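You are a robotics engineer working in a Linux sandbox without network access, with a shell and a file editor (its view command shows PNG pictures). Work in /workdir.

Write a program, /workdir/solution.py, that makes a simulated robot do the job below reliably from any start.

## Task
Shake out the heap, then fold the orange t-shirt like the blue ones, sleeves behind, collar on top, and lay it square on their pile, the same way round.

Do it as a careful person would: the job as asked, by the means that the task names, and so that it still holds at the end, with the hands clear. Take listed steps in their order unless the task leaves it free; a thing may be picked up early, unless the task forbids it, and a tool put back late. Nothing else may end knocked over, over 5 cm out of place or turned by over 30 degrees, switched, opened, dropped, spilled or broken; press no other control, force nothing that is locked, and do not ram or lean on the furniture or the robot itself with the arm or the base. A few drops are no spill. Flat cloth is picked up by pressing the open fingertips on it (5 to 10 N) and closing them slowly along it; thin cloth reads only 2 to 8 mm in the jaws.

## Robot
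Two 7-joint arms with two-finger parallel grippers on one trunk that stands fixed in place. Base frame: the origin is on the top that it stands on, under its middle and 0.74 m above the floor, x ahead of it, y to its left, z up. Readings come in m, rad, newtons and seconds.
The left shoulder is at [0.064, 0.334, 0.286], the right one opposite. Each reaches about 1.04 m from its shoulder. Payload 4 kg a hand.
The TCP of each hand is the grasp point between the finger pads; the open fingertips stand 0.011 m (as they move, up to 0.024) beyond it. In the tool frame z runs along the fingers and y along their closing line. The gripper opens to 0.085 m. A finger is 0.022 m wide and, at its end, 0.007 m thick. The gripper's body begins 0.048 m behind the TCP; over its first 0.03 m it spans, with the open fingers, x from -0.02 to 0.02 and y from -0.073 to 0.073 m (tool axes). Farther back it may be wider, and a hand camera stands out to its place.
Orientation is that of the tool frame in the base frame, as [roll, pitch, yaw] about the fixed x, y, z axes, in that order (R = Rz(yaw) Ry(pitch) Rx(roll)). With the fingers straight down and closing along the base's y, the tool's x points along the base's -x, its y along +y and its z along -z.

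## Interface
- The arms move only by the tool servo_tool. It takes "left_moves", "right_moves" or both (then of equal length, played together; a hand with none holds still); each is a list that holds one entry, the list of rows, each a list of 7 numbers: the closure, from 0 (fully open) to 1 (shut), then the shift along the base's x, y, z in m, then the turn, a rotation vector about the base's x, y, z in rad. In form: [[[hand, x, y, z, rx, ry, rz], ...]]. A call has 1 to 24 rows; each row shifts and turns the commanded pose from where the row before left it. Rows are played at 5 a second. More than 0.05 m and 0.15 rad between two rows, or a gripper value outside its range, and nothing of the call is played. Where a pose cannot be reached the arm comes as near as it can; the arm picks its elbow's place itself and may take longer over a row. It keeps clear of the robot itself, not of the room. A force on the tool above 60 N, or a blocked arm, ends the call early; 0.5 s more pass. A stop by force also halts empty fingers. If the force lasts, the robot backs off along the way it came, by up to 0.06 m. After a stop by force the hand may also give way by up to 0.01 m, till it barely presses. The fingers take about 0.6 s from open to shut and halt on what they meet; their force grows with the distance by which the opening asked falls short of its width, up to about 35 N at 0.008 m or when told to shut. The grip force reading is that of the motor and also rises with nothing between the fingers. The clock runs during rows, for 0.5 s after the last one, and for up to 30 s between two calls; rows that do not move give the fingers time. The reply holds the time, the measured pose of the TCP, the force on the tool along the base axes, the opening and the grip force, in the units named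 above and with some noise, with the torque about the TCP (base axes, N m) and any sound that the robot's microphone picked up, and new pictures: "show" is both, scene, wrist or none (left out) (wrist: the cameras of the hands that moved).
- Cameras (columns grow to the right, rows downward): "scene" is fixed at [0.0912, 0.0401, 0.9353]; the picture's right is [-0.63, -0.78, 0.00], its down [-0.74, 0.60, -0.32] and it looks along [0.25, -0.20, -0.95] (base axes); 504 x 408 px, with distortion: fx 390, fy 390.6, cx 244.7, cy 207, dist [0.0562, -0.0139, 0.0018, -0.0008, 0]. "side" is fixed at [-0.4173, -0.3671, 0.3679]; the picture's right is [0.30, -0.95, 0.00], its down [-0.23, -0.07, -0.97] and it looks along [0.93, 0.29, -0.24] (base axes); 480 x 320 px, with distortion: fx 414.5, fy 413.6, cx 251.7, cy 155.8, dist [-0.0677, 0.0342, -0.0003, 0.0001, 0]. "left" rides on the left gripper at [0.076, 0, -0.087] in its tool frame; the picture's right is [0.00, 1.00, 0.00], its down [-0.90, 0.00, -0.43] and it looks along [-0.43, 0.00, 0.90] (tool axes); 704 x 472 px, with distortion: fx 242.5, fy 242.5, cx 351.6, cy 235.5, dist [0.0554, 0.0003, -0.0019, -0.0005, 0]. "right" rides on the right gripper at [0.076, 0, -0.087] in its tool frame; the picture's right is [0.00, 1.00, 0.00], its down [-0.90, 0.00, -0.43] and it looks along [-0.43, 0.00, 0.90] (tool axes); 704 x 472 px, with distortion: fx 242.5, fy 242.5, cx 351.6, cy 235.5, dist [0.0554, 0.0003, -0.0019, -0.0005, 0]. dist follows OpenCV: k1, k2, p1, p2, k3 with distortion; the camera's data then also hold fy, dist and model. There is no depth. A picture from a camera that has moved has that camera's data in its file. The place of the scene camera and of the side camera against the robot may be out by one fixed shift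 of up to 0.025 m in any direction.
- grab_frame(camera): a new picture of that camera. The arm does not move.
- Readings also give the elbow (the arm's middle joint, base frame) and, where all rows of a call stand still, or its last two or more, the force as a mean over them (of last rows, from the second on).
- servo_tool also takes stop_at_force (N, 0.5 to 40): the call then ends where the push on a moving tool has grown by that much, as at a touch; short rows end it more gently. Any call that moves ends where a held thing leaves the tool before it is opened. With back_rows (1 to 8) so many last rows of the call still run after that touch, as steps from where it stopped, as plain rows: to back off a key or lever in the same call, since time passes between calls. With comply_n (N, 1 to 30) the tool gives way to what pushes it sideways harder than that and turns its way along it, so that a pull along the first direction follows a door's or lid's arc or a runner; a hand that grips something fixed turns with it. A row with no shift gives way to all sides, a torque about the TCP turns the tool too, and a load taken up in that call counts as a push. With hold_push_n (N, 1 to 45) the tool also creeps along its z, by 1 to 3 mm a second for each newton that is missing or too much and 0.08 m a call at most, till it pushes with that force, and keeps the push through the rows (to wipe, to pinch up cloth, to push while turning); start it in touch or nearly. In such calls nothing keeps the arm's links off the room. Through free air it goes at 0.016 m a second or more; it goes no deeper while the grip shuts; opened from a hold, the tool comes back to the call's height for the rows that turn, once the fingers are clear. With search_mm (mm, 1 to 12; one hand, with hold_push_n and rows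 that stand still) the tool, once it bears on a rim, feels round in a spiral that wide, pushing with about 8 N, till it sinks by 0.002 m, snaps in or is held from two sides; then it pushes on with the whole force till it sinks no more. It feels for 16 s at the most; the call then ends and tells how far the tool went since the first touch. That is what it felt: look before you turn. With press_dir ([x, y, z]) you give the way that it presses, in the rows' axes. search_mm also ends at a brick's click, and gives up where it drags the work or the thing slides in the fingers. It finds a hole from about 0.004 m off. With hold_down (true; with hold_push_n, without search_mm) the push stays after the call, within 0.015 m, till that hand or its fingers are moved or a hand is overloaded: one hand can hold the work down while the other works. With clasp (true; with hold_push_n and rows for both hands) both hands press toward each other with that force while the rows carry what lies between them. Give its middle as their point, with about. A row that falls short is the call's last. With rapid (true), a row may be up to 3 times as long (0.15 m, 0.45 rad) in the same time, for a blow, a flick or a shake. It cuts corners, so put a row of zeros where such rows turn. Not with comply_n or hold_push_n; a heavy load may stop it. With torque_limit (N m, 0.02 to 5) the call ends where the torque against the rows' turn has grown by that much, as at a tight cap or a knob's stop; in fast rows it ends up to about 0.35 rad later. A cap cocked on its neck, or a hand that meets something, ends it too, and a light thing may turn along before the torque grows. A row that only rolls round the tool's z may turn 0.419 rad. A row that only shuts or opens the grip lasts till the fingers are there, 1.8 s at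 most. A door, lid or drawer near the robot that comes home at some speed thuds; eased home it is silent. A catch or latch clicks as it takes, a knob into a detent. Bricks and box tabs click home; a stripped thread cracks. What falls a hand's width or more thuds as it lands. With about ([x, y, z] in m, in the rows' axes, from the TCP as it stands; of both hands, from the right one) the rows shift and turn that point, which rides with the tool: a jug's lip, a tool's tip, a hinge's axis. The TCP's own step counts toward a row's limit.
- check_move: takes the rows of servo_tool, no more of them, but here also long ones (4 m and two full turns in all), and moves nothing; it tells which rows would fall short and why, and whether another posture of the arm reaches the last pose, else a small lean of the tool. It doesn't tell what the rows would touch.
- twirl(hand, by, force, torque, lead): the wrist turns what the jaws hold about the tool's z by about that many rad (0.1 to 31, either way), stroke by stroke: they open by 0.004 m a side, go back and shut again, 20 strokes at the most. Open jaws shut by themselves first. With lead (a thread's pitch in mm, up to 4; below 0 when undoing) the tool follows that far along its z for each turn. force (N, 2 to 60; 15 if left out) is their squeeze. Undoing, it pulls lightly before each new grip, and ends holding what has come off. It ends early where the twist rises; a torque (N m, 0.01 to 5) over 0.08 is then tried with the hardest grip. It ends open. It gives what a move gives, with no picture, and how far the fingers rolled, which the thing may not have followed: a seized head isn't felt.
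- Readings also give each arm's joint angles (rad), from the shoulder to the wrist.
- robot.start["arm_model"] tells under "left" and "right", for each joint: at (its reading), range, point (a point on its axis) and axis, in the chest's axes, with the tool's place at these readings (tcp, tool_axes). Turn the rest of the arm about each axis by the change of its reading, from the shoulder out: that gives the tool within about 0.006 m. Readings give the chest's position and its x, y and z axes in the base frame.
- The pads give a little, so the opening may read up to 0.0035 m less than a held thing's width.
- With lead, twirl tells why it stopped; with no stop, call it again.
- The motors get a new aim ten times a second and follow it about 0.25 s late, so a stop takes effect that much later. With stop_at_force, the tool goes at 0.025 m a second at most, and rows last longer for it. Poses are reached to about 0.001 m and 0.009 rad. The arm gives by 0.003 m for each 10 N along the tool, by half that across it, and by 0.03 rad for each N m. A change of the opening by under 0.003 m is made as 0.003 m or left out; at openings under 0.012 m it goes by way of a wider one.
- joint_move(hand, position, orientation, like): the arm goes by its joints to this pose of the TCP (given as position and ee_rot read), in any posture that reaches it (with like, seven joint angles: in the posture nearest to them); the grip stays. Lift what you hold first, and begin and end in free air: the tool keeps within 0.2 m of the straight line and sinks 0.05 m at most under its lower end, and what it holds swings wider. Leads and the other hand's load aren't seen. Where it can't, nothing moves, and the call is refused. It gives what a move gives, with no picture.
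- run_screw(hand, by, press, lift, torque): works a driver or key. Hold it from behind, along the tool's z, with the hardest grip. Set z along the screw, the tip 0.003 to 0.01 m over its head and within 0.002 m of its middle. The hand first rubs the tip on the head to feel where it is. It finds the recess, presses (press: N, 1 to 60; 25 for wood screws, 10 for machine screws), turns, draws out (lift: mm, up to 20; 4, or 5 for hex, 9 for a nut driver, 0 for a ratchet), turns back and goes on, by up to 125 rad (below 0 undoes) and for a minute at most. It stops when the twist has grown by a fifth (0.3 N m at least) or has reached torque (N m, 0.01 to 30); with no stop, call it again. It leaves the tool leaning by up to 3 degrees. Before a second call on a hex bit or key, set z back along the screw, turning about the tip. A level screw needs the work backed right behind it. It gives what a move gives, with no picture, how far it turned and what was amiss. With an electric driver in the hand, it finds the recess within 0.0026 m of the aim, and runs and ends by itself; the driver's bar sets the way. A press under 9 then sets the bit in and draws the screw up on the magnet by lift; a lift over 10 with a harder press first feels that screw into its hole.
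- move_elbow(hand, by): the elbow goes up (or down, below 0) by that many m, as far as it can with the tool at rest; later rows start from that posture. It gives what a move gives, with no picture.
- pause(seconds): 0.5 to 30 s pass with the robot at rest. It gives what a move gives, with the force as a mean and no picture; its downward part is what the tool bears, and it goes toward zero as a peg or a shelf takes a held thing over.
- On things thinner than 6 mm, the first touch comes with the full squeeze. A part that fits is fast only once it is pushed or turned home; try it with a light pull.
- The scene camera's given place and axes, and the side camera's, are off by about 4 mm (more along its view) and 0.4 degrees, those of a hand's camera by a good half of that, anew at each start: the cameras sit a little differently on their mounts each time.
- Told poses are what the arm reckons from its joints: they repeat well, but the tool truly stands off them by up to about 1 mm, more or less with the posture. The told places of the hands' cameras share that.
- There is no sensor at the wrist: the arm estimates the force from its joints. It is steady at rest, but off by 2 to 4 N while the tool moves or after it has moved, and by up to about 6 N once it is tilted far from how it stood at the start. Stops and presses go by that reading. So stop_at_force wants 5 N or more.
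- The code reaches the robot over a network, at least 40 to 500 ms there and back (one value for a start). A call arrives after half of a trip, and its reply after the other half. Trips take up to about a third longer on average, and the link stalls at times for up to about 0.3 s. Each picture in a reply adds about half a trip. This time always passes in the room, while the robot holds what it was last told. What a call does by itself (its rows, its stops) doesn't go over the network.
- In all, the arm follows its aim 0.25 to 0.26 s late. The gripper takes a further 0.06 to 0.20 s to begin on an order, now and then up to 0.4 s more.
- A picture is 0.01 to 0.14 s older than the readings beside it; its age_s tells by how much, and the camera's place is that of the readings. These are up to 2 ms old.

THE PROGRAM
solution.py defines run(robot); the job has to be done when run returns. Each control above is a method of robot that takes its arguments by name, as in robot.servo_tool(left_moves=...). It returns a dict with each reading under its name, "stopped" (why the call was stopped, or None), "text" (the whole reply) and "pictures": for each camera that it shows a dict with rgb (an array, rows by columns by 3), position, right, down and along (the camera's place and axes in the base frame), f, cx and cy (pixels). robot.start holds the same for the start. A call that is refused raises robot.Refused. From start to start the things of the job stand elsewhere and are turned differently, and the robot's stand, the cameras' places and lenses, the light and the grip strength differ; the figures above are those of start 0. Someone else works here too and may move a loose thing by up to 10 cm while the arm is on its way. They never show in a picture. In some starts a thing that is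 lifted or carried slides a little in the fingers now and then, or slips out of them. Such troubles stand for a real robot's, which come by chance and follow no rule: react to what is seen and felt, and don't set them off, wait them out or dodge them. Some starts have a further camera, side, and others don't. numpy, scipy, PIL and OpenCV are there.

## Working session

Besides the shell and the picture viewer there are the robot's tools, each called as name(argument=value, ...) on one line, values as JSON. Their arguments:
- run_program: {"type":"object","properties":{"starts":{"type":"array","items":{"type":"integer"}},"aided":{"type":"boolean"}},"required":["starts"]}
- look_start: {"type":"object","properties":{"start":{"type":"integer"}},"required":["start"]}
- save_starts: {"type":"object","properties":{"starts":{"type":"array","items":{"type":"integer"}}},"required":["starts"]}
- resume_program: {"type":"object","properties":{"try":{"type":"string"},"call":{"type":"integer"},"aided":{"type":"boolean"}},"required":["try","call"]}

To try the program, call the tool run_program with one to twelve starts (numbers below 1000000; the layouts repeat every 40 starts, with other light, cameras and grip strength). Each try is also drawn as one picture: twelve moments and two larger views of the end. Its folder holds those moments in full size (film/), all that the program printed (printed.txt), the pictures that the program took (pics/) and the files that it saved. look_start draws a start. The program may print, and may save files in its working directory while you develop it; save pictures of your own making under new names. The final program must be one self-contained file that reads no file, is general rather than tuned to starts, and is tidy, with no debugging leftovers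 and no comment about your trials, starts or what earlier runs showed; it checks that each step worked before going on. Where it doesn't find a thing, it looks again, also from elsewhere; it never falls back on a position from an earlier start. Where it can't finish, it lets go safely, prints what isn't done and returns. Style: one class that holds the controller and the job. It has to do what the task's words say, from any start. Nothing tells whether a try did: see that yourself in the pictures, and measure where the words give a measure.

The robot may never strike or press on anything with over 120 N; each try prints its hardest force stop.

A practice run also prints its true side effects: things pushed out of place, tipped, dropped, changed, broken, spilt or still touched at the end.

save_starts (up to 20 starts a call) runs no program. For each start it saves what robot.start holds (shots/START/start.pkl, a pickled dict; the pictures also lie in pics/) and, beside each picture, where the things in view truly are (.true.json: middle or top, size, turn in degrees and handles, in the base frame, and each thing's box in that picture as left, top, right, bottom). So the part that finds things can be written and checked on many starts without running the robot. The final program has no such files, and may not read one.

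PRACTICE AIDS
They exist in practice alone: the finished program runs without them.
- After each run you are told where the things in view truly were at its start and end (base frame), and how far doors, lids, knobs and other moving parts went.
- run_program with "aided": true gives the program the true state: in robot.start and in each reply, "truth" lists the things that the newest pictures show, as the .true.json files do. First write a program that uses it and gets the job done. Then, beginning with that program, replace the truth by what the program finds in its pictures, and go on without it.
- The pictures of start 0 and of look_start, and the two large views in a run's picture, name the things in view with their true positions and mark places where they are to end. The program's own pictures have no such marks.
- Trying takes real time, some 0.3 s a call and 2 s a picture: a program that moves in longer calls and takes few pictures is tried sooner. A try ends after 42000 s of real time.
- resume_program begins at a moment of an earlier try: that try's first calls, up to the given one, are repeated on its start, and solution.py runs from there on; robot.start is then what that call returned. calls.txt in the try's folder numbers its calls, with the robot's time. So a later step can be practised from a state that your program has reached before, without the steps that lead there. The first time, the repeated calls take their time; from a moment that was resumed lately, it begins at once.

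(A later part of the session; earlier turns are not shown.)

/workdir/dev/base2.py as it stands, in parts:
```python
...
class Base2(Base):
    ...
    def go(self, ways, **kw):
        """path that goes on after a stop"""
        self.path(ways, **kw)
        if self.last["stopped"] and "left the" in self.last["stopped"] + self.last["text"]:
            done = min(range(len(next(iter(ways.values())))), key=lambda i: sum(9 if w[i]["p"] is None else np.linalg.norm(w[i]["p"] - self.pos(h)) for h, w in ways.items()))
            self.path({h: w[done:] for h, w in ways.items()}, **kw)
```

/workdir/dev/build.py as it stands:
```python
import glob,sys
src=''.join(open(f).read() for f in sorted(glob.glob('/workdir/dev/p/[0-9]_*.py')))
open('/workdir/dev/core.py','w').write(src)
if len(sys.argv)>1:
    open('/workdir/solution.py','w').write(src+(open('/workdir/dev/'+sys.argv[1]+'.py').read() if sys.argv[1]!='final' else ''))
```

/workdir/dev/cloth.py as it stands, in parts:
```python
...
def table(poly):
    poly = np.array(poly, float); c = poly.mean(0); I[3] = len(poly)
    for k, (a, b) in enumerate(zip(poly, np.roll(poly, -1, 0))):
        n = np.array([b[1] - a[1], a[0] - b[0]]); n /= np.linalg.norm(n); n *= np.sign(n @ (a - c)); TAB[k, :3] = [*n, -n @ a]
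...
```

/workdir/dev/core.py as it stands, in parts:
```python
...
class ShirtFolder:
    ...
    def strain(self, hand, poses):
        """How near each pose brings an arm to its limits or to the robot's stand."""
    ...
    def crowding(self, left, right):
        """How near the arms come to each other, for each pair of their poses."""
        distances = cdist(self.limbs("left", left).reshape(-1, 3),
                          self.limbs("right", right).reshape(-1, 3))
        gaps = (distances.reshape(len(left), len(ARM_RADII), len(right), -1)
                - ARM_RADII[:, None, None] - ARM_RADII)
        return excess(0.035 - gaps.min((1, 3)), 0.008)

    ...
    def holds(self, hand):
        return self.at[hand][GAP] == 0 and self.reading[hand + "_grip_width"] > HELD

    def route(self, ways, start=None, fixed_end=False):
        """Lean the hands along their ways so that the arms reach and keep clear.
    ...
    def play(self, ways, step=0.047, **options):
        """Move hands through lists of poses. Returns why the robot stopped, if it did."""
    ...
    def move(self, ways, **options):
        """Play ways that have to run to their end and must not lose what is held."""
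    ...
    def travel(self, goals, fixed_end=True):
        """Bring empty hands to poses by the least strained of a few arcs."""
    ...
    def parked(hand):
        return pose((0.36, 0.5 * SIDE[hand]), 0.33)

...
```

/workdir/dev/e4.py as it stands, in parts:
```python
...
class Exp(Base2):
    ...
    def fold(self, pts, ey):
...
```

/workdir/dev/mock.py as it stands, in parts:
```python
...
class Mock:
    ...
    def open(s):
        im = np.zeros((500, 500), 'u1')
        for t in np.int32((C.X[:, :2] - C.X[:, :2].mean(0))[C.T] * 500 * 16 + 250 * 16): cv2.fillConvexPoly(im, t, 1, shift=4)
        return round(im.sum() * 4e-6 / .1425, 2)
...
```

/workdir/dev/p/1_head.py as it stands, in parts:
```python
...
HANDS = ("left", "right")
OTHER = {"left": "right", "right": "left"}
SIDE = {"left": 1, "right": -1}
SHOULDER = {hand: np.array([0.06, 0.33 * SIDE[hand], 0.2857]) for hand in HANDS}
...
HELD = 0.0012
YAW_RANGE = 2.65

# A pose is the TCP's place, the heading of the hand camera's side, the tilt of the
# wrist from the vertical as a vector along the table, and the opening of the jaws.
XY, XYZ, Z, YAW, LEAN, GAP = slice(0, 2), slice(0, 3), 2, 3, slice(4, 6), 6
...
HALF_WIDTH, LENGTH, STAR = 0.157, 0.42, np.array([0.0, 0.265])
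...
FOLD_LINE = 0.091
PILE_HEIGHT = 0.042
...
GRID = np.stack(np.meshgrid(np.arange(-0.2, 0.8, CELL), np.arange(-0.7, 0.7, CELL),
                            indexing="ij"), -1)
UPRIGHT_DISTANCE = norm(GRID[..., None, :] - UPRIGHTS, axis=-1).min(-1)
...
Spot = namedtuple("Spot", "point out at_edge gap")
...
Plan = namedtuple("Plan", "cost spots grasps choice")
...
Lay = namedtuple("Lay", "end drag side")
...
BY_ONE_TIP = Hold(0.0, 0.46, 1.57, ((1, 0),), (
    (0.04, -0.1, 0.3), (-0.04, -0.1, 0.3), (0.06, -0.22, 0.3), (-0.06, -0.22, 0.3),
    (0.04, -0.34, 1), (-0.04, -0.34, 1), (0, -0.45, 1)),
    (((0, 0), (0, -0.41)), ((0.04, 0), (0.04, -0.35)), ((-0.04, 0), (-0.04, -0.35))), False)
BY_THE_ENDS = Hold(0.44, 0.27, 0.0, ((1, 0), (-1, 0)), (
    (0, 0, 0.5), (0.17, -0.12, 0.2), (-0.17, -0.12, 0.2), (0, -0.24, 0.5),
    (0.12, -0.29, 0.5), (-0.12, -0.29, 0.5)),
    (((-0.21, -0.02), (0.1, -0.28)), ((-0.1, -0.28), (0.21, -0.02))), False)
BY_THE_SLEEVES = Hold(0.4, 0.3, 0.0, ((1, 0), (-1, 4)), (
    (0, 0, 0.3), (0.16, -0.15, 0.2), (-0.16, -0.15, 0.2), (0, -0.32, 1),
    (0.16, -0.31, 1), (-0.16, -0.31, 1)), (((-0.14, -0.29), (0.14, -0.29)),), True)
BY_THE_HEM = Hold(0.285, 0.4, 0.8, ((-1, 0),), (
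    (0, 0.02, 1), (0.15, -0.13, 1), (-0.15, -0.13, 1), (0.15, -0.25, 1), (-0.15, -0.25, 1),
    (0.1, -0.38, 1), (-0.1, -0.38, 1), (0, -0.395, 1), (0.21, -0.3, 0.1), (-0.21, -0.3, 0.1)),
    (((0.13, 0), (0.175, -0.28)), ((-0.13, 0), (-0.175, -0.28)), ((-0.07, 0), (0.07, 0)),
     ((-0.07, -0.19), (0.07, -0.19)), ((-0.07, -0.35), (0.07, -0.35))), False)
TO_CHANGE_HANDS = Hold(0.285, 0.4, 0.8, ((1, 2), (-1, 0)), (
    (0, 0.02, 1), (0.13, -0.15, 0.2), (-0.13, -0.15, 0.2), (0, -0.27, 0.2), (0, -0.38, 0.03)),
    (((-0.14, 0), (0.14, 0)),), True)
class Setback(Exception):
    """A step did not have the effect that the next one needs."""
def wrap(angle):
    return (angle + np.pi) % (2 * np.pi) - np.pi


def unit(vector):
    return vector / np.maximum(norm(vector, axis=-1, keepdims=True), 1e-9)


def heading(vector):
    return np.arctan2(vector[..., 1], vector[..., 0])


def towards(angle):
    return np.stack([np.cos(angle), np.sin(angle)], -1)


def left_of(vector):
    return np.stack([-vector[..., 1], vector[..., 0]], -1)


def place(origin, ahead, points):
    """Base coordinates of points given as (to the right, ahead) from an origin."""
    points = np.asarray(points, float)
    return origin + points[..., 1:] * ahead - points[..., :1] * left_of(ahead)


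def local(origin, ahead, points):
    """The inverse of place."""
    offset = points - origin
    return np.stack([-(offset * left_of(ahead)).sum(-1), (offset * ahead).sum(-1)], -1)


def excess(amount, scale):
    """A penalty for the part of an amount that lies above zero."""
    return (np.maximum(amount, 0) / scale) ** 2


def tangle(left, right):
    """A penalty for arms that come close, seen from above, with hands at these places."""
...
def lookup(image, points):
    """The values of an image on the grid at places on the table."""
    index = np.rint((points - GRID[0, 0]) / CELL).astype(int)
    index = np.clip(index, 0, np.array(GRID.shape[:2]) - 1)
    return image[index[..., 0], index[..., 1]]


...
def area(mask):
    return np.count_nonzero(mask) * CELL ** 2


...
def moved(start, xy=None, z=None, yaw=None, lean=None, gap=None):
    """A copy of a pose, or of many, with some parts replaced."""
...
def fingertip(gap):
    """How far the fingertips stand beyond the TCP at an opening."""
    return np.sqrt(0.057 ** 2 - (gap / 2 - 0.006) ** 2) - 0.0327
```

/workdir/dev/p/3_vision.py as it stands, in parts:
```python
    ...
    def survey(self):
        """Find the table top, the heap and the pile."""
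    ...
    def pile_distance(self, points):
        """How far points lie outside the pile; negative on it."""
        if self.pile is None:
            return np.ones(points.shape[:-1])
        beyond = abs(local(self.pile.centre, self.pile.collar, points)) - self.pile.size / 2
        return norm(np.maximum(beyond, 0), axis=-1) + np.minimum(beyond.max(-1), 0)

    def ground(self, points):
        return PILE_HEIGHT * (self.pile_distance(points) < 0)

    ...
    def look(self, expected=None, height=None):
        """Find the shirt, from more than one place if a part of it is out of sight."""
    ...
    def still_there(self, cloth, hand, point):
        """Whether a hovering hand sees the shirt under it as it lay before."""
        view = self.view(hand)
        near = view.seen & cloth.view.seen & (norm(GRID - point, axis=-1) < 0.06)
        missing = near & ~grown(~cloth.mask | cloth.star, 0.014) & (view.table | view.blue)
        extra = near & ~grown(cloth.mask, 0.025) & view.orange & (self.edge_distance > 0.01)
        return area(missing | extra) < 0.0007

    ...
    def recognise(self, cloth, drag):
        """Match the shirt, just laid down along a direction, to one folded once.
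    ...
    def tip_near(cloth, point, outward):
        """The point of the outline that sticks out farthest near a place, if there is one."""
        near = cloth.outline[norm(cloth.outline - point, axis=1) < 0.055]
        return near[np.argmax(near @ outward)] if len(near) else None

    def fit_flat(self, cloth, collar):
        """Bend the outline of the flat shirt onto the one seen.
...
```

View /workdir/v/a.png

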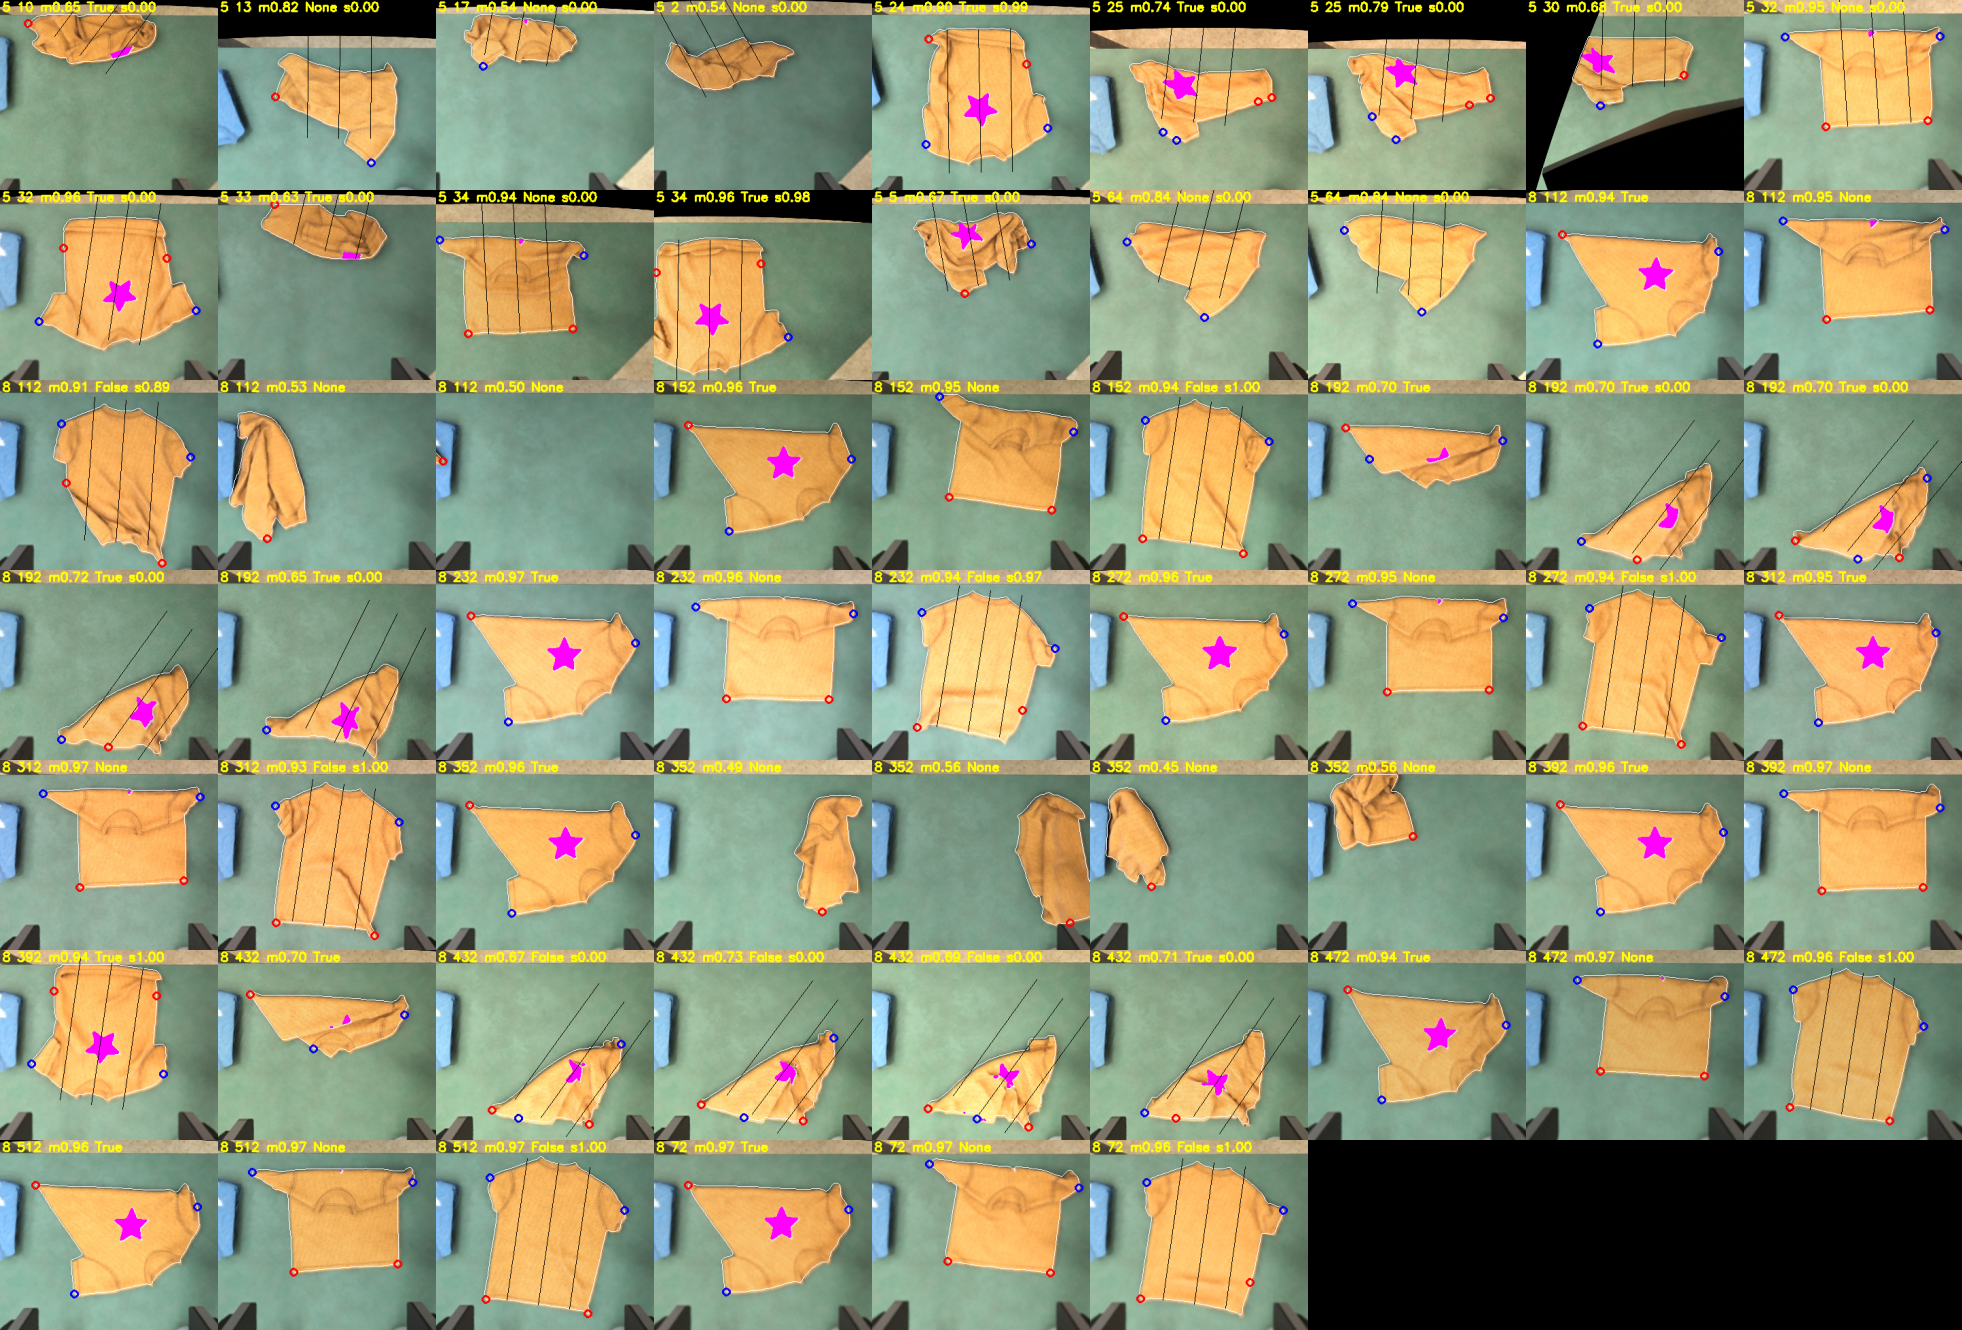

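```bash
cd /workdir; cat > dev/p/4_plan.py <<'E'
    # Planning

    def footing(self, points):
        """A penalty for fingertips at the table's edge, at the pile's edge or by the stand."""
        from_pile = self.pile_distance(points)
        return (excess(0.008 - lookup(self.edge_distance, points), 0.005)
                + excess(np.minimum(0.02 - from_pile, from_pile + 0.018), 0.002)
                + excess(0.07 - lookup(UPRIGHT_DISTANCE, points), 0.005))

    def clutter(self, points):
        """A penalty for cloth that would not lie on free table."""
        return (excess(0.02 - lookup(self.edge_distance, points), 0.012)
                + excess(np.minimum(0.018 - self.pile_distance(points), 0.07), 0.012)
                + excess(0.07 - lookup(UPRIGHT_DISTANCE, points), 0.008))

    @staticmethod
    def sweep(spot, grasps):
        """From the point of a pinch to the middle of the open jaws."""
        across = left_of(towards(grasps[..., YAW]))
        outward = np.sign(across @ towards(spot.out))[..., None] * across
        return outward * spot.at_edge * spot.gap / 2

    def grasps(self, hand, spot):
        """Poses in which a hand can end a pinch, the best few either way round, and costs."""
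        turn, tilt, shift, flip = np.array(list(itertools.product(
            np.linspace(-1, 1, 7) * (0.3 if spot.at_edge else 0.9), np.linspace(-0.48, 0.48, 9),
            (0, 0.012, 0.026), (0, np.pi)))).T
        arm = heading(spot.point - SHOULDER[hand][XY])
        yaw = arm + wrap(spot.out + spot.at_edge * np.pi / 2 + turn + flip - arm)
        points = spot.point - shift[:, None] * towards(spot.out)
        lean = towards(yaw) * tilt[:, None]
        z = self.ground(points) + 0.0255 * np.cos(tilt) + 0.008 * abs(tilt)
        poses = moved(np.zeros((len(yaw), 7)), points + 0.022 * lean, z, yaw, lean)
        middle, jaw = points + self.sweep(spot, poses), left_of(towards(yaw)) * spot.gap / 2
        costs = (self.strain(hand, poses) + 12 * tilt ** 2 + (shift / 0.012) ** 2
                 + (15 if spot.at_edge else 3) * turn ** 2
                 + self.footing(middle + jaw) + self.footing(middle - jaw)
                 + 200 * (self.ground(middle + jaw) != self.ground(middle - jaw)))
        best = [np.argsort(np.where(flip == way, costs, np.inf))[:16] for way in (0, np.pi)]
        return [(poses[chosen], costs[chosen]) for chosen in best]

    def grasp_choices(self, spots):
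        """The best grasps of the hands on their spots, for each way round of the hands."""
        options = [self.grasps(hand, spots[hand]) if hand in spots
                   else [(self.parked(hand)[None], np.zeros(1))] for hand in HANDS]
        for (left, left_costs), (right, right_costs) in itertools.product(*options):
            costs = left_costs[:, None] + right_costs + self.crowding(left, right)
            first, second = np.unravel_index(costs.argmin(), costs.shape)
            yield costs.min(), {"left": left[first], "right": right[second]}

    def plan(self, spots, choices, ways):
        """Choose hands and grasps for spots, and the best of some choices of what follows.

        `choices(hands)` lists costs and choices; `ways(spots, grasps, choice)` gives the
        hands' ways for one of them.
        """
        options = []
        for hands in itertools.permutations(HANDS, len(spots)):
            taken = dict(zip(hands, spots))
            options += [(cost + extra, taken, grasps, choice)
                        for cost, grasps in self.grasp_choices(taken)
                        for extra, choice in choices(hands)]
        best = Plan(IMPOSSIBLE, None, None, None)
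        for cost, taken, grasps, choice in sorted(options, key=lambda option: option[0])[:40]:
            if cost < best.cost - 0.5:
                cost += self.route(ways(taken, grasps, choice), grasps)[0]
                if cost < best.cost:
                    best = Plan(cost, taken, grasps, choice)
        return best

    def lay_places(self, hold, hands):
        """The best few lays with their costs, the first hand holding the first point."""
        if (hold, hands) in self.places:
            return self.places[hold, hands]
        ends = GRID[::8, ::8][(self.edge_distance[::8, ::8] > 0.02) & (GRID[::8, ::8, 0] > 0.04)]
        index, angle, sides = (part.ravel() for part in np.meshgrid(
            np.arange(len(ends)), np.radians(np.arange(0, 360, 7.5)), np.arange(len(hold.sides))))
        side, costs = np.array(hold.sides, float)[sides].T
        end, drag = ends[index], towards(angle)

        def at(x, y):
            return place(end, drag, np.c_[x * side, np.full(len(side), y)])

        def reach(level, places):
            cost = sum(lookup(self.ease[hand][level], places[hand]) for hand in places)
            if level == 0:
                cost += sum(np.minimum(self.footing(point), 30) for point in places.values())
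            return cost + (tangle(places["left"], places["right"]) if len(places) == 2 else 0)

        costs += sum(weight * self.clutter(at(x, y)) for x, y, weight in hold.body)
        keep = costs < costs.min() + 25
        end, drag, side, costs = end[keep], drag[keep], side[keep], costs[keep]
        for first, second in hold.pinches:
            pair = at(*first), at(*second)
            costs += np.min([reach(0, dict(zip(HANDS, order))) for order in
                             ((pair,) if hold.handed else (pair, pair[::-1]))], 0)
        effort = sum(reach(level, {hand: at(x * hold.span, -back)
                                   for hand, x in zip(hands, (-0.5, 0.5))}) / 2
                     for level, back in ((2, hold.drop + 0.02), (1, hold.drop / 2), (0, 0)))
        totals, found = costs + effort, []
        for _ in range(6):
            best = totals.argmin()
            found.append((costs[best], Lay(end[best], drag[best], side[best])))
            similar = norm(end - end[best], axis=1) + 0.2 * norm(drag - drag[best], axis=1) < 0.06
            totals[similar & (side == side[best])] = np.inf
        self.places[hold, hands] = found
        return found

    @staticmethod
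    def hang_poses(spots, grasps, lay, span, splay, path):
        """Poses along a lay, whose path lists the distance back, the height and the pitch.

        The hands turn so that what they hold points outward, and ahead by `splay`; without
        it they turn with the line between them.
        """
        back, z, pitch = np.array(path).T
        ways = {}
        for hand, x in zip(spots, (-lay.side, lay.side)):
            grasp = grasps[hand]
            points = place(lay.end, lay.drag, np.c_[np.full(len(back), x * span / 2), -back])
            if len(spots) == 2:
                line = SIDE[hand] * (grasp[XY] - grasps[OTHER[hand]][XY])
                turn = bearing(-x * SIDE[hand] * left_of(lay.drag)) - bearing(line)
            else:
                turn = np.diff(heading(np.array([grasp[XY], lay.end]) - SHOULDER[hand][XY]))[0]
            if splay is not None:
                out = heading(lay.drag) - x * (np.pi / 2 - splay)
                turn += np.clip(wrap(out - spots[hand].out - turn), -1.2, 1.2)
            arm = heading(points - SHOULDER[hand][XY])
            yaw = np.clip(grasp[YAW] + turn, arm - YAW_RANGE + 0.3, arm + YAW_RANGE - 0.3)
            ways[hand] = moved(np.zeros((len(back), 7)), points, z, yaw, pitch[:, None] * lay.drag)
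        return ways

    @staticmethod
    def carry(starts, goals):
        """Ways that lift what the hands hold and turn it about its middle to new poses."""
        shares, rises = np.array([(0, 0.12), (0.1, 0.5), (0.3, 0.85), (0.55, 1), (0.8, 1), (1, 1)]).T
        middles = np.array([np.mean([poses[hand][XY] for hand in goals], 0)
                            for poses in (starts, goals)])
        ways = {}
        for hand, goal in goals.items():
            start = starts[hand]
            arms = SIDE[hand] * (np.array([start[XY], goal[XY]]) - middles)
            arms = (np.interp(shares, (0, 1), norm(arms, axis=1))[:, None]
                    * towards(np.interp(shares, (0, 1), bearing(arms))))
            ways[hand] = moved(start + shares[:, None] * (goal - start),
                               middles[0] + shares[:, None] * (middles[1] - middles[0])
                               + SIDE[hand] * arms, start[Z] + rises * (goal[Z] - start[Z]))
        return ways

E
python3 - <<'E'
p='/workdir/dev/p/1_head.py'; s=open(p).read()
s=s.replace('''def towards(angle):''','''def bearing(line):
    """The heading of a line from the right hand to the left, with no jump unless they cross."""
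    return np.pi / 2 + wrap(heading(line) - np.pi / 2)


def towards(angle):''')
s=s.replace("YAW_RANGE = 2.65\n","YAW_RANGE = 2.65\nIMPOSSIBLE = 120\n")
open(p,'w').write(s)
E
cat > dev/p/5_hand.py <<'E'
    # Handling the cloth

    def touch_down(self, goals):
        """Lower open hands to their goals, or till they bear on something."""
        goals = dict(goals)
        while goals and self.play({hand: [goal] for hand, goal in goals.items()},
                                  step=0.02, stop_at_force=12):
            del goals[max(goals, key=lambda hand: self.reading[hand + "_force"][2])]

    def pinch(self, cloth, plan):
        """Press the open fingertips on the cloth and close them along it."""
        if plan.spots is None:
            raise Setback("the shirt lies out of reach")
        spots, grasps = dict(plan.spots), dict(plan.grasps)
        for attempt in range(3):
            starts = {}
            for hand, spot in spots.items():
                grasp = grasps[hand]
                rise = (fingertip(spot.gap) + 0.002 - 0.0255) * np.cos(norm(grasp[LEAN]))
                starts[hand] = moved(grasp, grasp[XY] + self.sweep(spot, grasp), grasp[Z] + rise,
                                     gap=spot.gap)
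            if attempt == 0:
                self.travel({**grasps, **{hand: moved(start, z=start[Z] + 0.1)
                                          for hand, start in starts.items()}})
                if not all(self.still_there(cloth, hand, spots[hand].point) for hand in spots):
                    raise Setback("the shirt or the pile has been moved")
            self.move({hand: [moved(start, z=start[Z] + 0.045)] for hand, start in starts.items()})
            self.touch_down(starts)
            self.move({hand: self.closing(starts[hand], grasps[hand], self.at[hand][Z])
                       for hand in spots})
            spots = {hand: spot._replace(gap=spot.gap + 0.012)
                     for hand, spot in spots.items() if not self.holds(hand)}
            if not spots:
                return
            self.move({hand: [moved(self.at[hand], z=self.at[hand][Z] + rise, gap=spot.gap)
                              for rise in (0.01, 0.02, 0.045)] for hand, spot in spots.items()})
            for hand, spot in spots.items():
                grasps[hand] = moved(grasps[hand], grasps[hand][XY] - 0.01 * towards(spot.out))
        raise Setback("the fingers found no cloth")

    @staticmethod
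    def closing(start, grasp, z):
        """The way of a pinch. The hand rises as the closing fingers grow longer.

        It sways a little, because rows that only work the grip last much longer.
        """
        shares = np.array([0.2, 0.4, 0.6, 0.8, 1, 1, 1])
        way = start + shares[:, None] * (grasp - start)
        way[:5, XY] += 0.0008 * np.outer((-1, 1, -1, 1, -1), towards(grasp[YAW]))
        return moved(way, z=z + np.sqrt(shares) * (grasp[Z] - start[Z]))

    def release(self, hands, away, gap=0.036):
        """Open the hands a little and draw them off the cloth."""
        steps = ((0, 0.0015, 1 / 3), (0, 0.003, 2 / 3), (0, 0.0045, 1), (0.3, 0.01, 1),
                 (0.6, 0.017, 1), (1, 0.06, 1), (1, 0.1, 1))
        self.play({hand: [moved(self.at[hand], self.at[hand][XY] + share * away,
                                self.at[hand][Z] + rise, gap=opening * gap)
                          for share, rise, opening in steps] for hand in hands})

    def follow(self, ways, **options):
        self.move(self.route(ways)[1], **options)

    def stretch(self, limit):
        """Part the hands till the cloth between them is just taut. Returns their distance."""
        while True:
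            line = self.at["left"][XY] - self.at["right"][XY]
            forces = np.subtract(self.reading["right_force"], self.reading["left_force"])
            slack = 3.5 - forces[XY] @ unit(line) / 2
            widen = min(0.012 if slack > 0 else slack / 600, limit - norm(line))
            if abs(widen) > 0.003:
                self.move({hand: [moved(here, here[XY] + SIDE[hand] * unit(line) * widen / 2)]
                           for hand, here in self.at.items()})
            if widen < 0.012:
                return norm(self.at["left"][XY] - self.at["right"][XY])

    def shake(self, hands):
        self.move({hand: [moved(self.at[hand], z=self.at[hand][Z] + rise)
                          for rise in (0.05, -0.06, 0.05, -0.06, 0)] for hand in hands},
                  step=0.13, rapid=True)

    @staticmethod
    def drag_path(drop):
        return [(drop + 0.02, drop + 0.08, 0), (drop - 0.08, drop - 0.03, 0),
                (drop / 2 - 0.02, drop / 2 + 0.015, 0.1), (0.04, 0.06, 0.3), (0, 0.032, 0.3)]

    def plan_lay(self, hold, spots):
        def ways(spots, grasps, lay):
            down = self.hang_poses(spots, grasps, lay, hold.span, hold.splay,
                                   self.drag_path(hold.drop))
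            up = self.carry(grasps, {hand: way[0] for hand, way in down.items()})
            return {hand: np.vstack([up[hand][1::2], down[hand][1:]]) for hand in spots}

        return self.plan(spots, lambda hands: self.lay_places(hold, hands), ways)

    def lay(self, cloth, hold, plan):
        """Pick the shirt up, shake it out and drag it down. Returns where the hands let go."""
        self.pinch(cloth, plan)
        hands, lay, path = list(plan.spots), plan.choice, self.drag_path(hold.drop)
        span = norm(self.at[hands[0]][XY] - self.at[hands[-1]][XY])
        span = min(span, hold.span + 0.03)
        hung = self.hang_poses(plan.spots, plan.grasps, lay, span, hold.splay, path)
        self.follow(self.carry(self.at, {hand: way[0] for hand, way in hung.items()}))
        if len(hands) == 2:
            span = self.stretch(hold.span + 0.04)
        self.shake(hands)
        down = self.hang_poses(plan.spots, plan.grasps, lay, span, hold.splay, path[1:])
        self.follow(down)
        self.release(hands, 0.012 * lay.drag)
        return [down[hand][-1, XY] for hand in hands]

    def look_at_lay(self, hold, lay):
        outline = [(x, y) for x in (-hold.span / 2, hold.span / 2) for y in (0.02, -hold.drop)]
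        return self.look(place(lay.end, lay.drag, outline))

    def let_go(self):
        """Bring down whatever the hands still hold, and open them."""
        hands = [hand for hand in HANDS if self.holds(hand)]
        empty = [hand for hand in HANDS if hand not in hands]
        if empty:
            self.play({hand: [moved(self.at[hand], z=self.at[hand][Z] + rise, gap=0.05)
                              for rise in (0.01, 0.02, 0.05)] for hand in empty})
        if hands:
            if len(hands) == 1 and self.at[hands[0]][Z] > 0.09:
                self.drag_down(hands[0])
            places = np.array([self.at[hand][XY] for hand in hands])
            z = 0.04 + PILE_HEIGHT * (self.pile_distance(places).min() < 0.04)
            self.play(self.route({hand: moved(np.tile(self.at[hand], (2, 1)), lean=(0, 0),
                                              z=[(self.at[hand][Z] + z) / 2, z])
                                  for hand in hands})[1])
            self.release(hands, np.zeros(2), gap=0.06)

    def drag_down(self, hand):
        """Lay the shirt that hangs from one hand out on free table."""
        try:
            self.travel({OTHER[hand]: self.parked(OTHER[hand])})
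            lay = self.lay_places(BY_ONE_TIP, (hand,))[0][1]
            way = self.hang_poses({hand: None}, self.at, lay, 0, None,
                                  self.drag_path(BY_ONE_TIP.drop))[hand]
            self.follow({hand: np.vstack([self.carry(self.at, {hand: way[0]})[hand], way[1:]])})
            self.centre = lay.end - 0.2 * lay.drag
        except Setback:
            pass

E
cat > dev/p/6_job.py <<'E'
    # Spreading the shirt

    @staticmethod
    def tip(cloth, point, inset=0.018, gap=0.05):
        near = cloth.points[norm(cloth.points - point, axis=1) < 0.06]
        out = unit(point - near.mean(0))
        return Spot(point - inset * out, heading(out), False, gap)

    def tips(self, cloth, origin):
        """The points of the shirt that stick out, those farthest from an origin first."""
        points = cloth.outline[cv2.convexHull(cloth.outline.astype(np.float32),
                                              returnPoints=False)[:, 0]]
        found = []
        for point in points[np.argsort(-norm(points - origin, axis=1))]:
            if all(norm(point - other) > 0.05 for other in found):
                found.append(point)
        return found

    def draw_out(self, cloth, held):
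        """Hang the shirt from the point farthest from where it was held, and drag it out."""
        tips = self.tips(cloth, held)[:5]
        plans = []
        for tip in tips:
            plan = self.plan_lay(BY_ONE_TIP, [self.tip(cloth, tip, 0.016)])
            plans.append((plan.cost - 300 * norm(tip - held), plan))
            if plan.cost < 15:
                break
        plan = min(plans, key=lambda pair: pair[0])[1]
        held, = self.lay(cloth, BY_ONE_TIP, plan)
        return self.look_at_lay(BY_ONE_TIP, plan.choice), held

    def shake_out(self):
        """Shake the heap out till it lies with one fold at most. Returns it and its shape.

        What hangs lowest from any point is a corner or a cuff, and what hangs lowest from
        that lies diagonally opposite.
        """
        cloth = self.look()
        held = cloth.points.mean(0)
        for count in range(8):
            cloth, held = self.draw_out(cloth, held)
            far = self.tips(cloth, held)[0]
            near = self.tips(cloth, far)[0]
            if count == 0 or norm(far - near) < 0.42 - 0.01 * count:
                continue
            plan = self.plan_lay(BY_THE_ENDS, [self.tip(cloth, point) for point in (near, far)])
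            if plan.spots is None:
                continue
            held = self.lay(cloth, BY_THE_ENDS, plan)
            cloth = self.look_at_lay(BY_THE_ENDS, plan.choice)
            shape = self.recognise(cloth, plan.choice.drag)
            if shape.match > 0.86:
                return cloth, shape
            held = plan.choice.end + 0.3 * plan.choice.drag
        raise Setback("the shirt does not come open")

    def find_hem(self, cloth, shape):
        """Lay the shirt down by its sleeves. Returns it and the hem's corners, its left first."""
        face_up = bool(shape.face_up)
        for attempt in range(3):
            has_cuffs, has_corners = (all(point is not None for point in points)
                                      for points in (shape.cuffs, shape.corners))
            if has_corners and (attempt or not has_cuffs):
                return cloth, shape.corners[::-1] if face_up else shape.corners
            if not has_cuffs:
                break
            cuffs = shape.cuffs[::-1] if face_up else shape.cuffs
            plan = self.plan_lay(BY_THE_SLEEVES, [self.tip(cloth, cuff, 0.022, 0.06)
                                                  for cuff in cuffs])
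            self.lay(cloth, BY_THE_SLEEVES, plan)
            cloth = self.look_at_lay(BY_THE_SLEEVES, plan.choice)
            shape = self.recognise(cloth, plan.choice.drag)
            if shape.match < 0.86:
                break
            face_up = plan.choice.side < 0 if shape.face_up is None else shape.face_up
        raise Setback("the hem is not to be found")

    def hem_spots(self, cloth, corners):
        along = unit(corners[1] - corners[0])
        out = left_of(along) * np.sign(left_of(along) @ (corners[0] - cloth.points.mean(0)))
        spots = []
        for corner, inward in zip(corners, (along, -along)):
            points = local(corner + 0.024 * inward, out, cloth.points)
            edge = points[(abs(points[:, 0]) < 0.008) & (abs(points[:, 1]) < 0.06), 1]
            depth = 0.026 - (edge.max() if len(edge) else 0)
            spots.append(Spot(corner + 0.024 * inward - depth * out, heading(out), True, 0.036))
        return spots

    def spread(self, cloth, corners):
        """Lay the shirt down by its hem till it is flat and face down, with room to fold."""
        for attempt in range(5):
            spots = self.hem_spots(cloth, corners)
            hold, plan = BY_THE_HEM, self.plan_lay(BY_THE_HEM, spots)
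            if plan.cost > 40:
                detour = self.plan_lay(TO_CHANGE_HANDS, spots)
                if detour.cost + 30 * (attempt + 1) < plan.cost or plan.spots is None:
                    hold, plan = TO_CHANGE_HANDS, detour
            held = self.lay(cloth, hold, plan)
            lay = plan.choice
            cloth = self.look_at_lay(hold, lay)
            flat = self.fit_flat(cloth, -lay.drag)
            face_up = area(cloth.star) > 0.001
            if hold == BY_THE_HEM and not face_up and self.is_flat(cloth, flat, attempt):
                return cloth, flat
            corners = [self.tip_near(cloth, point, unit(unit(point - lay.end) + lay.drag))
                       for point in held]
            if area(cloth.mask) < 0.09 or any(corner is None for corner in corners):
                break
            if face_up != (lay.side > 0):
                corners.reverse()
        raise Setback("the shirt does not lie flat")

    @staticmethod
    def is_flat(cloth, flat, leniency):
        x = local(flat.hem, flat.ahead, cloth.points)[:, 0]
        return flat.share > 0.92 - 0.03 * leniency and min(x.max(), -x.min()) > 0.172 - 0.01 * leniency

    # Folding

    def look_at_flat(self, flat, start=0.0):
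        cloth = self.look(place(flat.hem, flat.ahead, [(0, start), (0, LENGTH)]))
        return cloth, local(flat.hem, flat.ahead, cloth.points)

    def edge_spot(self, flat, point, out, gap=0.036):
        """A spot at an edge, given in the flat shirt's axes."""
        return Spot(place(flat.hem, flat.ahead, point), heading(place(0, flat.ahead, out)), True, gap)

    def turn_over(self, cloth, spots, targets, bulge, z):
        """Pinch spots and swing them through upright arcs to their targets."""
        def ways(taken, grasps, _):
            shares = np.linspace(0, 1, 9)[1:]
            result = {}
            for (hand, spot), target in zip(taken.items(), targets):
                grasp, line = grasps[hand], target - spot.point
                result[hand] = moved(
                    np.tile(grasp, (8, 1)),
                    grasp[XY] + np.outer(1 - np.cos(np.pi * shares), target - grasp[XY]) / 2,
                    grasp[Z] + (z - grasp[Z]) * shares + bulge * norm(line) * np.sin(np.pi * shares),
                    lean=np.outer(1 - shares, grasp[LEAN]) + 0.3 * np.outer(shares, unit(line)))
            return result

        plan = self.plan(spots, lambda hands: [(0, None)], ways)
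        self.pinch(cloth, plan)
        self.follow(ways(plan.spots, self.at, None))
        self.release(plan.spots, 0.012 * unit(targets[0] - spots[0].point), gap=0.03)

    def fold_side(self, cloth, flat, side):
        """Fold in what lies beyond the fold line on one side. Returns the shirt."""
        for _ in range(3):
            x, y = (local(flat.hem, flat.ahead, cloth.points) * (side, 1)).T
            beyond = x > FOLD_LINE + 0.024
            rows = []
            if np.sum(beyond & (y < 0.2)) > 10:
                rows.append(max(y[beyond].min(), -0.005) + 0.022)
            if np.sum(beyond & (y >= 0.2)) > 10:
                rows.append(y[np.argmax((x + 0.4 * y) * beyond * (y >= 0.2))] - 0.024)
            if not rows:
                return cloth
            points = np.array([(x[abs(y - row) < 0.008].max() - 0.026, row) for row in rows])
            points[:, 0] = np.maximum(points[:, 0], FOLD_LINE + 0.005)
            if len(rows) == 2 and rows[1] - rows[0] < 0.13:
                points = points[1:]
            targets = np.c_[2 * FOLD_LINE - points[:, 0], points[:, 1]] * (side, 1)
            self.turn_over(cloth, [self.edge_spot(flat, point * (side, 1), (side, 0))
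                                   for point in points],
                           place(flat.hem, flat.ahead, targets), 0.35, 0.04)
            cloth, _ = self.look_at_flat(flat)
        raise Setback("a side does not stay folded")

    def fold_hem(self, cloth, flat):
        """Fold the hem up to the shoulders. Returns the shirt."""
        x, y = local(flat.hem, flat.ahead, cloth.points).T
        left, right = np.percentile(x[y < 0.08], (2, 98))
        hem = np.median([y[abs(x - column) < 0.004].min()
                         for column in np.linspace(left + 0.03, right - 0.03, 7)])
        points = np.array([(left + 0.026, hem + 0.028), (right - 0.026, hem + 0.028)])
        targets = np.c_[points[:, 0] - points[:, 0].mean(), np.full(2, y.max() - 0.047)]
        self.turn_over(cloth, [self.edge_spot(flat, point, (0, -1), 0.04) for point in points],
                       place(flat.hem, flat.ahead, targets), 0.33, 0.048)
        cloth, points = self.look_at_flat(flat, LENGTH / 2)
        width, length = np.ptp(points, axis=0)
        if width > 0.235 or not 0.19 < length < 0.27:
            raise Setback("the folded shirt has the wrong size")
        return cloth

    # Stacking

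    def stack(self, cloth, flat):
        """Take the folded shirt by its fold and turn it over on to the pile."""
        x, y = local(flat.hem, flat.ahead, cloth.points).T
        left, right = np.percentile(x[y < y.min() + 0.07], (2, 98))
        points = np.array([(column, y[abs(x - column) < 0.008].min() + 0.026)
                           for column in (left + 0.022, right - 0.022)])
        spots = [self.edge_spot(flat, point, (0, -1), 0.04) for point in points]
        length, span = y.max() - points[:, 1].mean(), norm(points[0] - points[1]) + 0.004
        path = np.array([(length + 0.035, length + 0.075, 0), (length + 0.01, length + 0.015, 0),
                         (0.5 * length, 0.55 * length + 0.015, 0.1), (0.03, 0.055, 0.3),
                         (0, 0.04, 0.3)]) + (0, PILE_HEIGHT, 0)
        pile = self.pile
        lay = Lay(pile.centre - pile.collar * (length / 2 - 0.013), -pile.collar, 1)

        def ways(taken, grasps, _):
            down = self.hang_poses(taken, grasps, lay, span, None, path)
            lifted = {hand: moved(grasps[hand], grasps[hand][XY] + 0.6 * length * flat.ahead,
                                  path[0, 1]) for hand in taken}
            over = self.carry(lifted, {hand: way[0] for hand, way in down.items()})
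            return {hand: np.vstack([
                moved(grasps[hand], z=0.06), (grasps[hand] + lifted[hand]) / 2, lifted[hand],
                over[hand][2:], down[hand]]) for hand in taken}

        plan = self.plan(spots, lambda hands: [(0, None)], ways)
        self.pinch(cloth, plan)
        self.follow(ways(plan.spots, self.at, None), step=0.035)
        self.release(HANDS, 0.015 * lay.drag, gap=0.04)

    def check_stack(self):
        pile = self.pile
        corners = np.array([(-0.5, -0.5), (0.5, 0.5)]) * pile.size
        cloth = self.look(place(pile.centre, pile.collar, corners), PILE_HEIGHT + 0.008)
        points = local(pile.centre, pile.collar, cloth.points)
        edges = np.percentile(points, (1, 99), axis=0)
        if abs(edges - corners).max() > 0.022 or area(cloth.star) < 0.001:
            raise Setback("the shirt does not lie square on the pile")

    def do_job(self):
        self.survey()
        cloth, corners = self.find_hem(*self.shake_out())
        cloth, flat = self.spread(cloth, corners)
        for side in (1, -1):
            cloth = self.fold_side(cloth, flat, side)
        cloth = self.fold_hem(cloth, flat)
        self.stack(cloth, flat)
        self.check_stack()

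E
python3 dev/build.py; python3 -c "
import sys; sys.path.insert(0,'dev'); import core"
```

```text
(no output)
```

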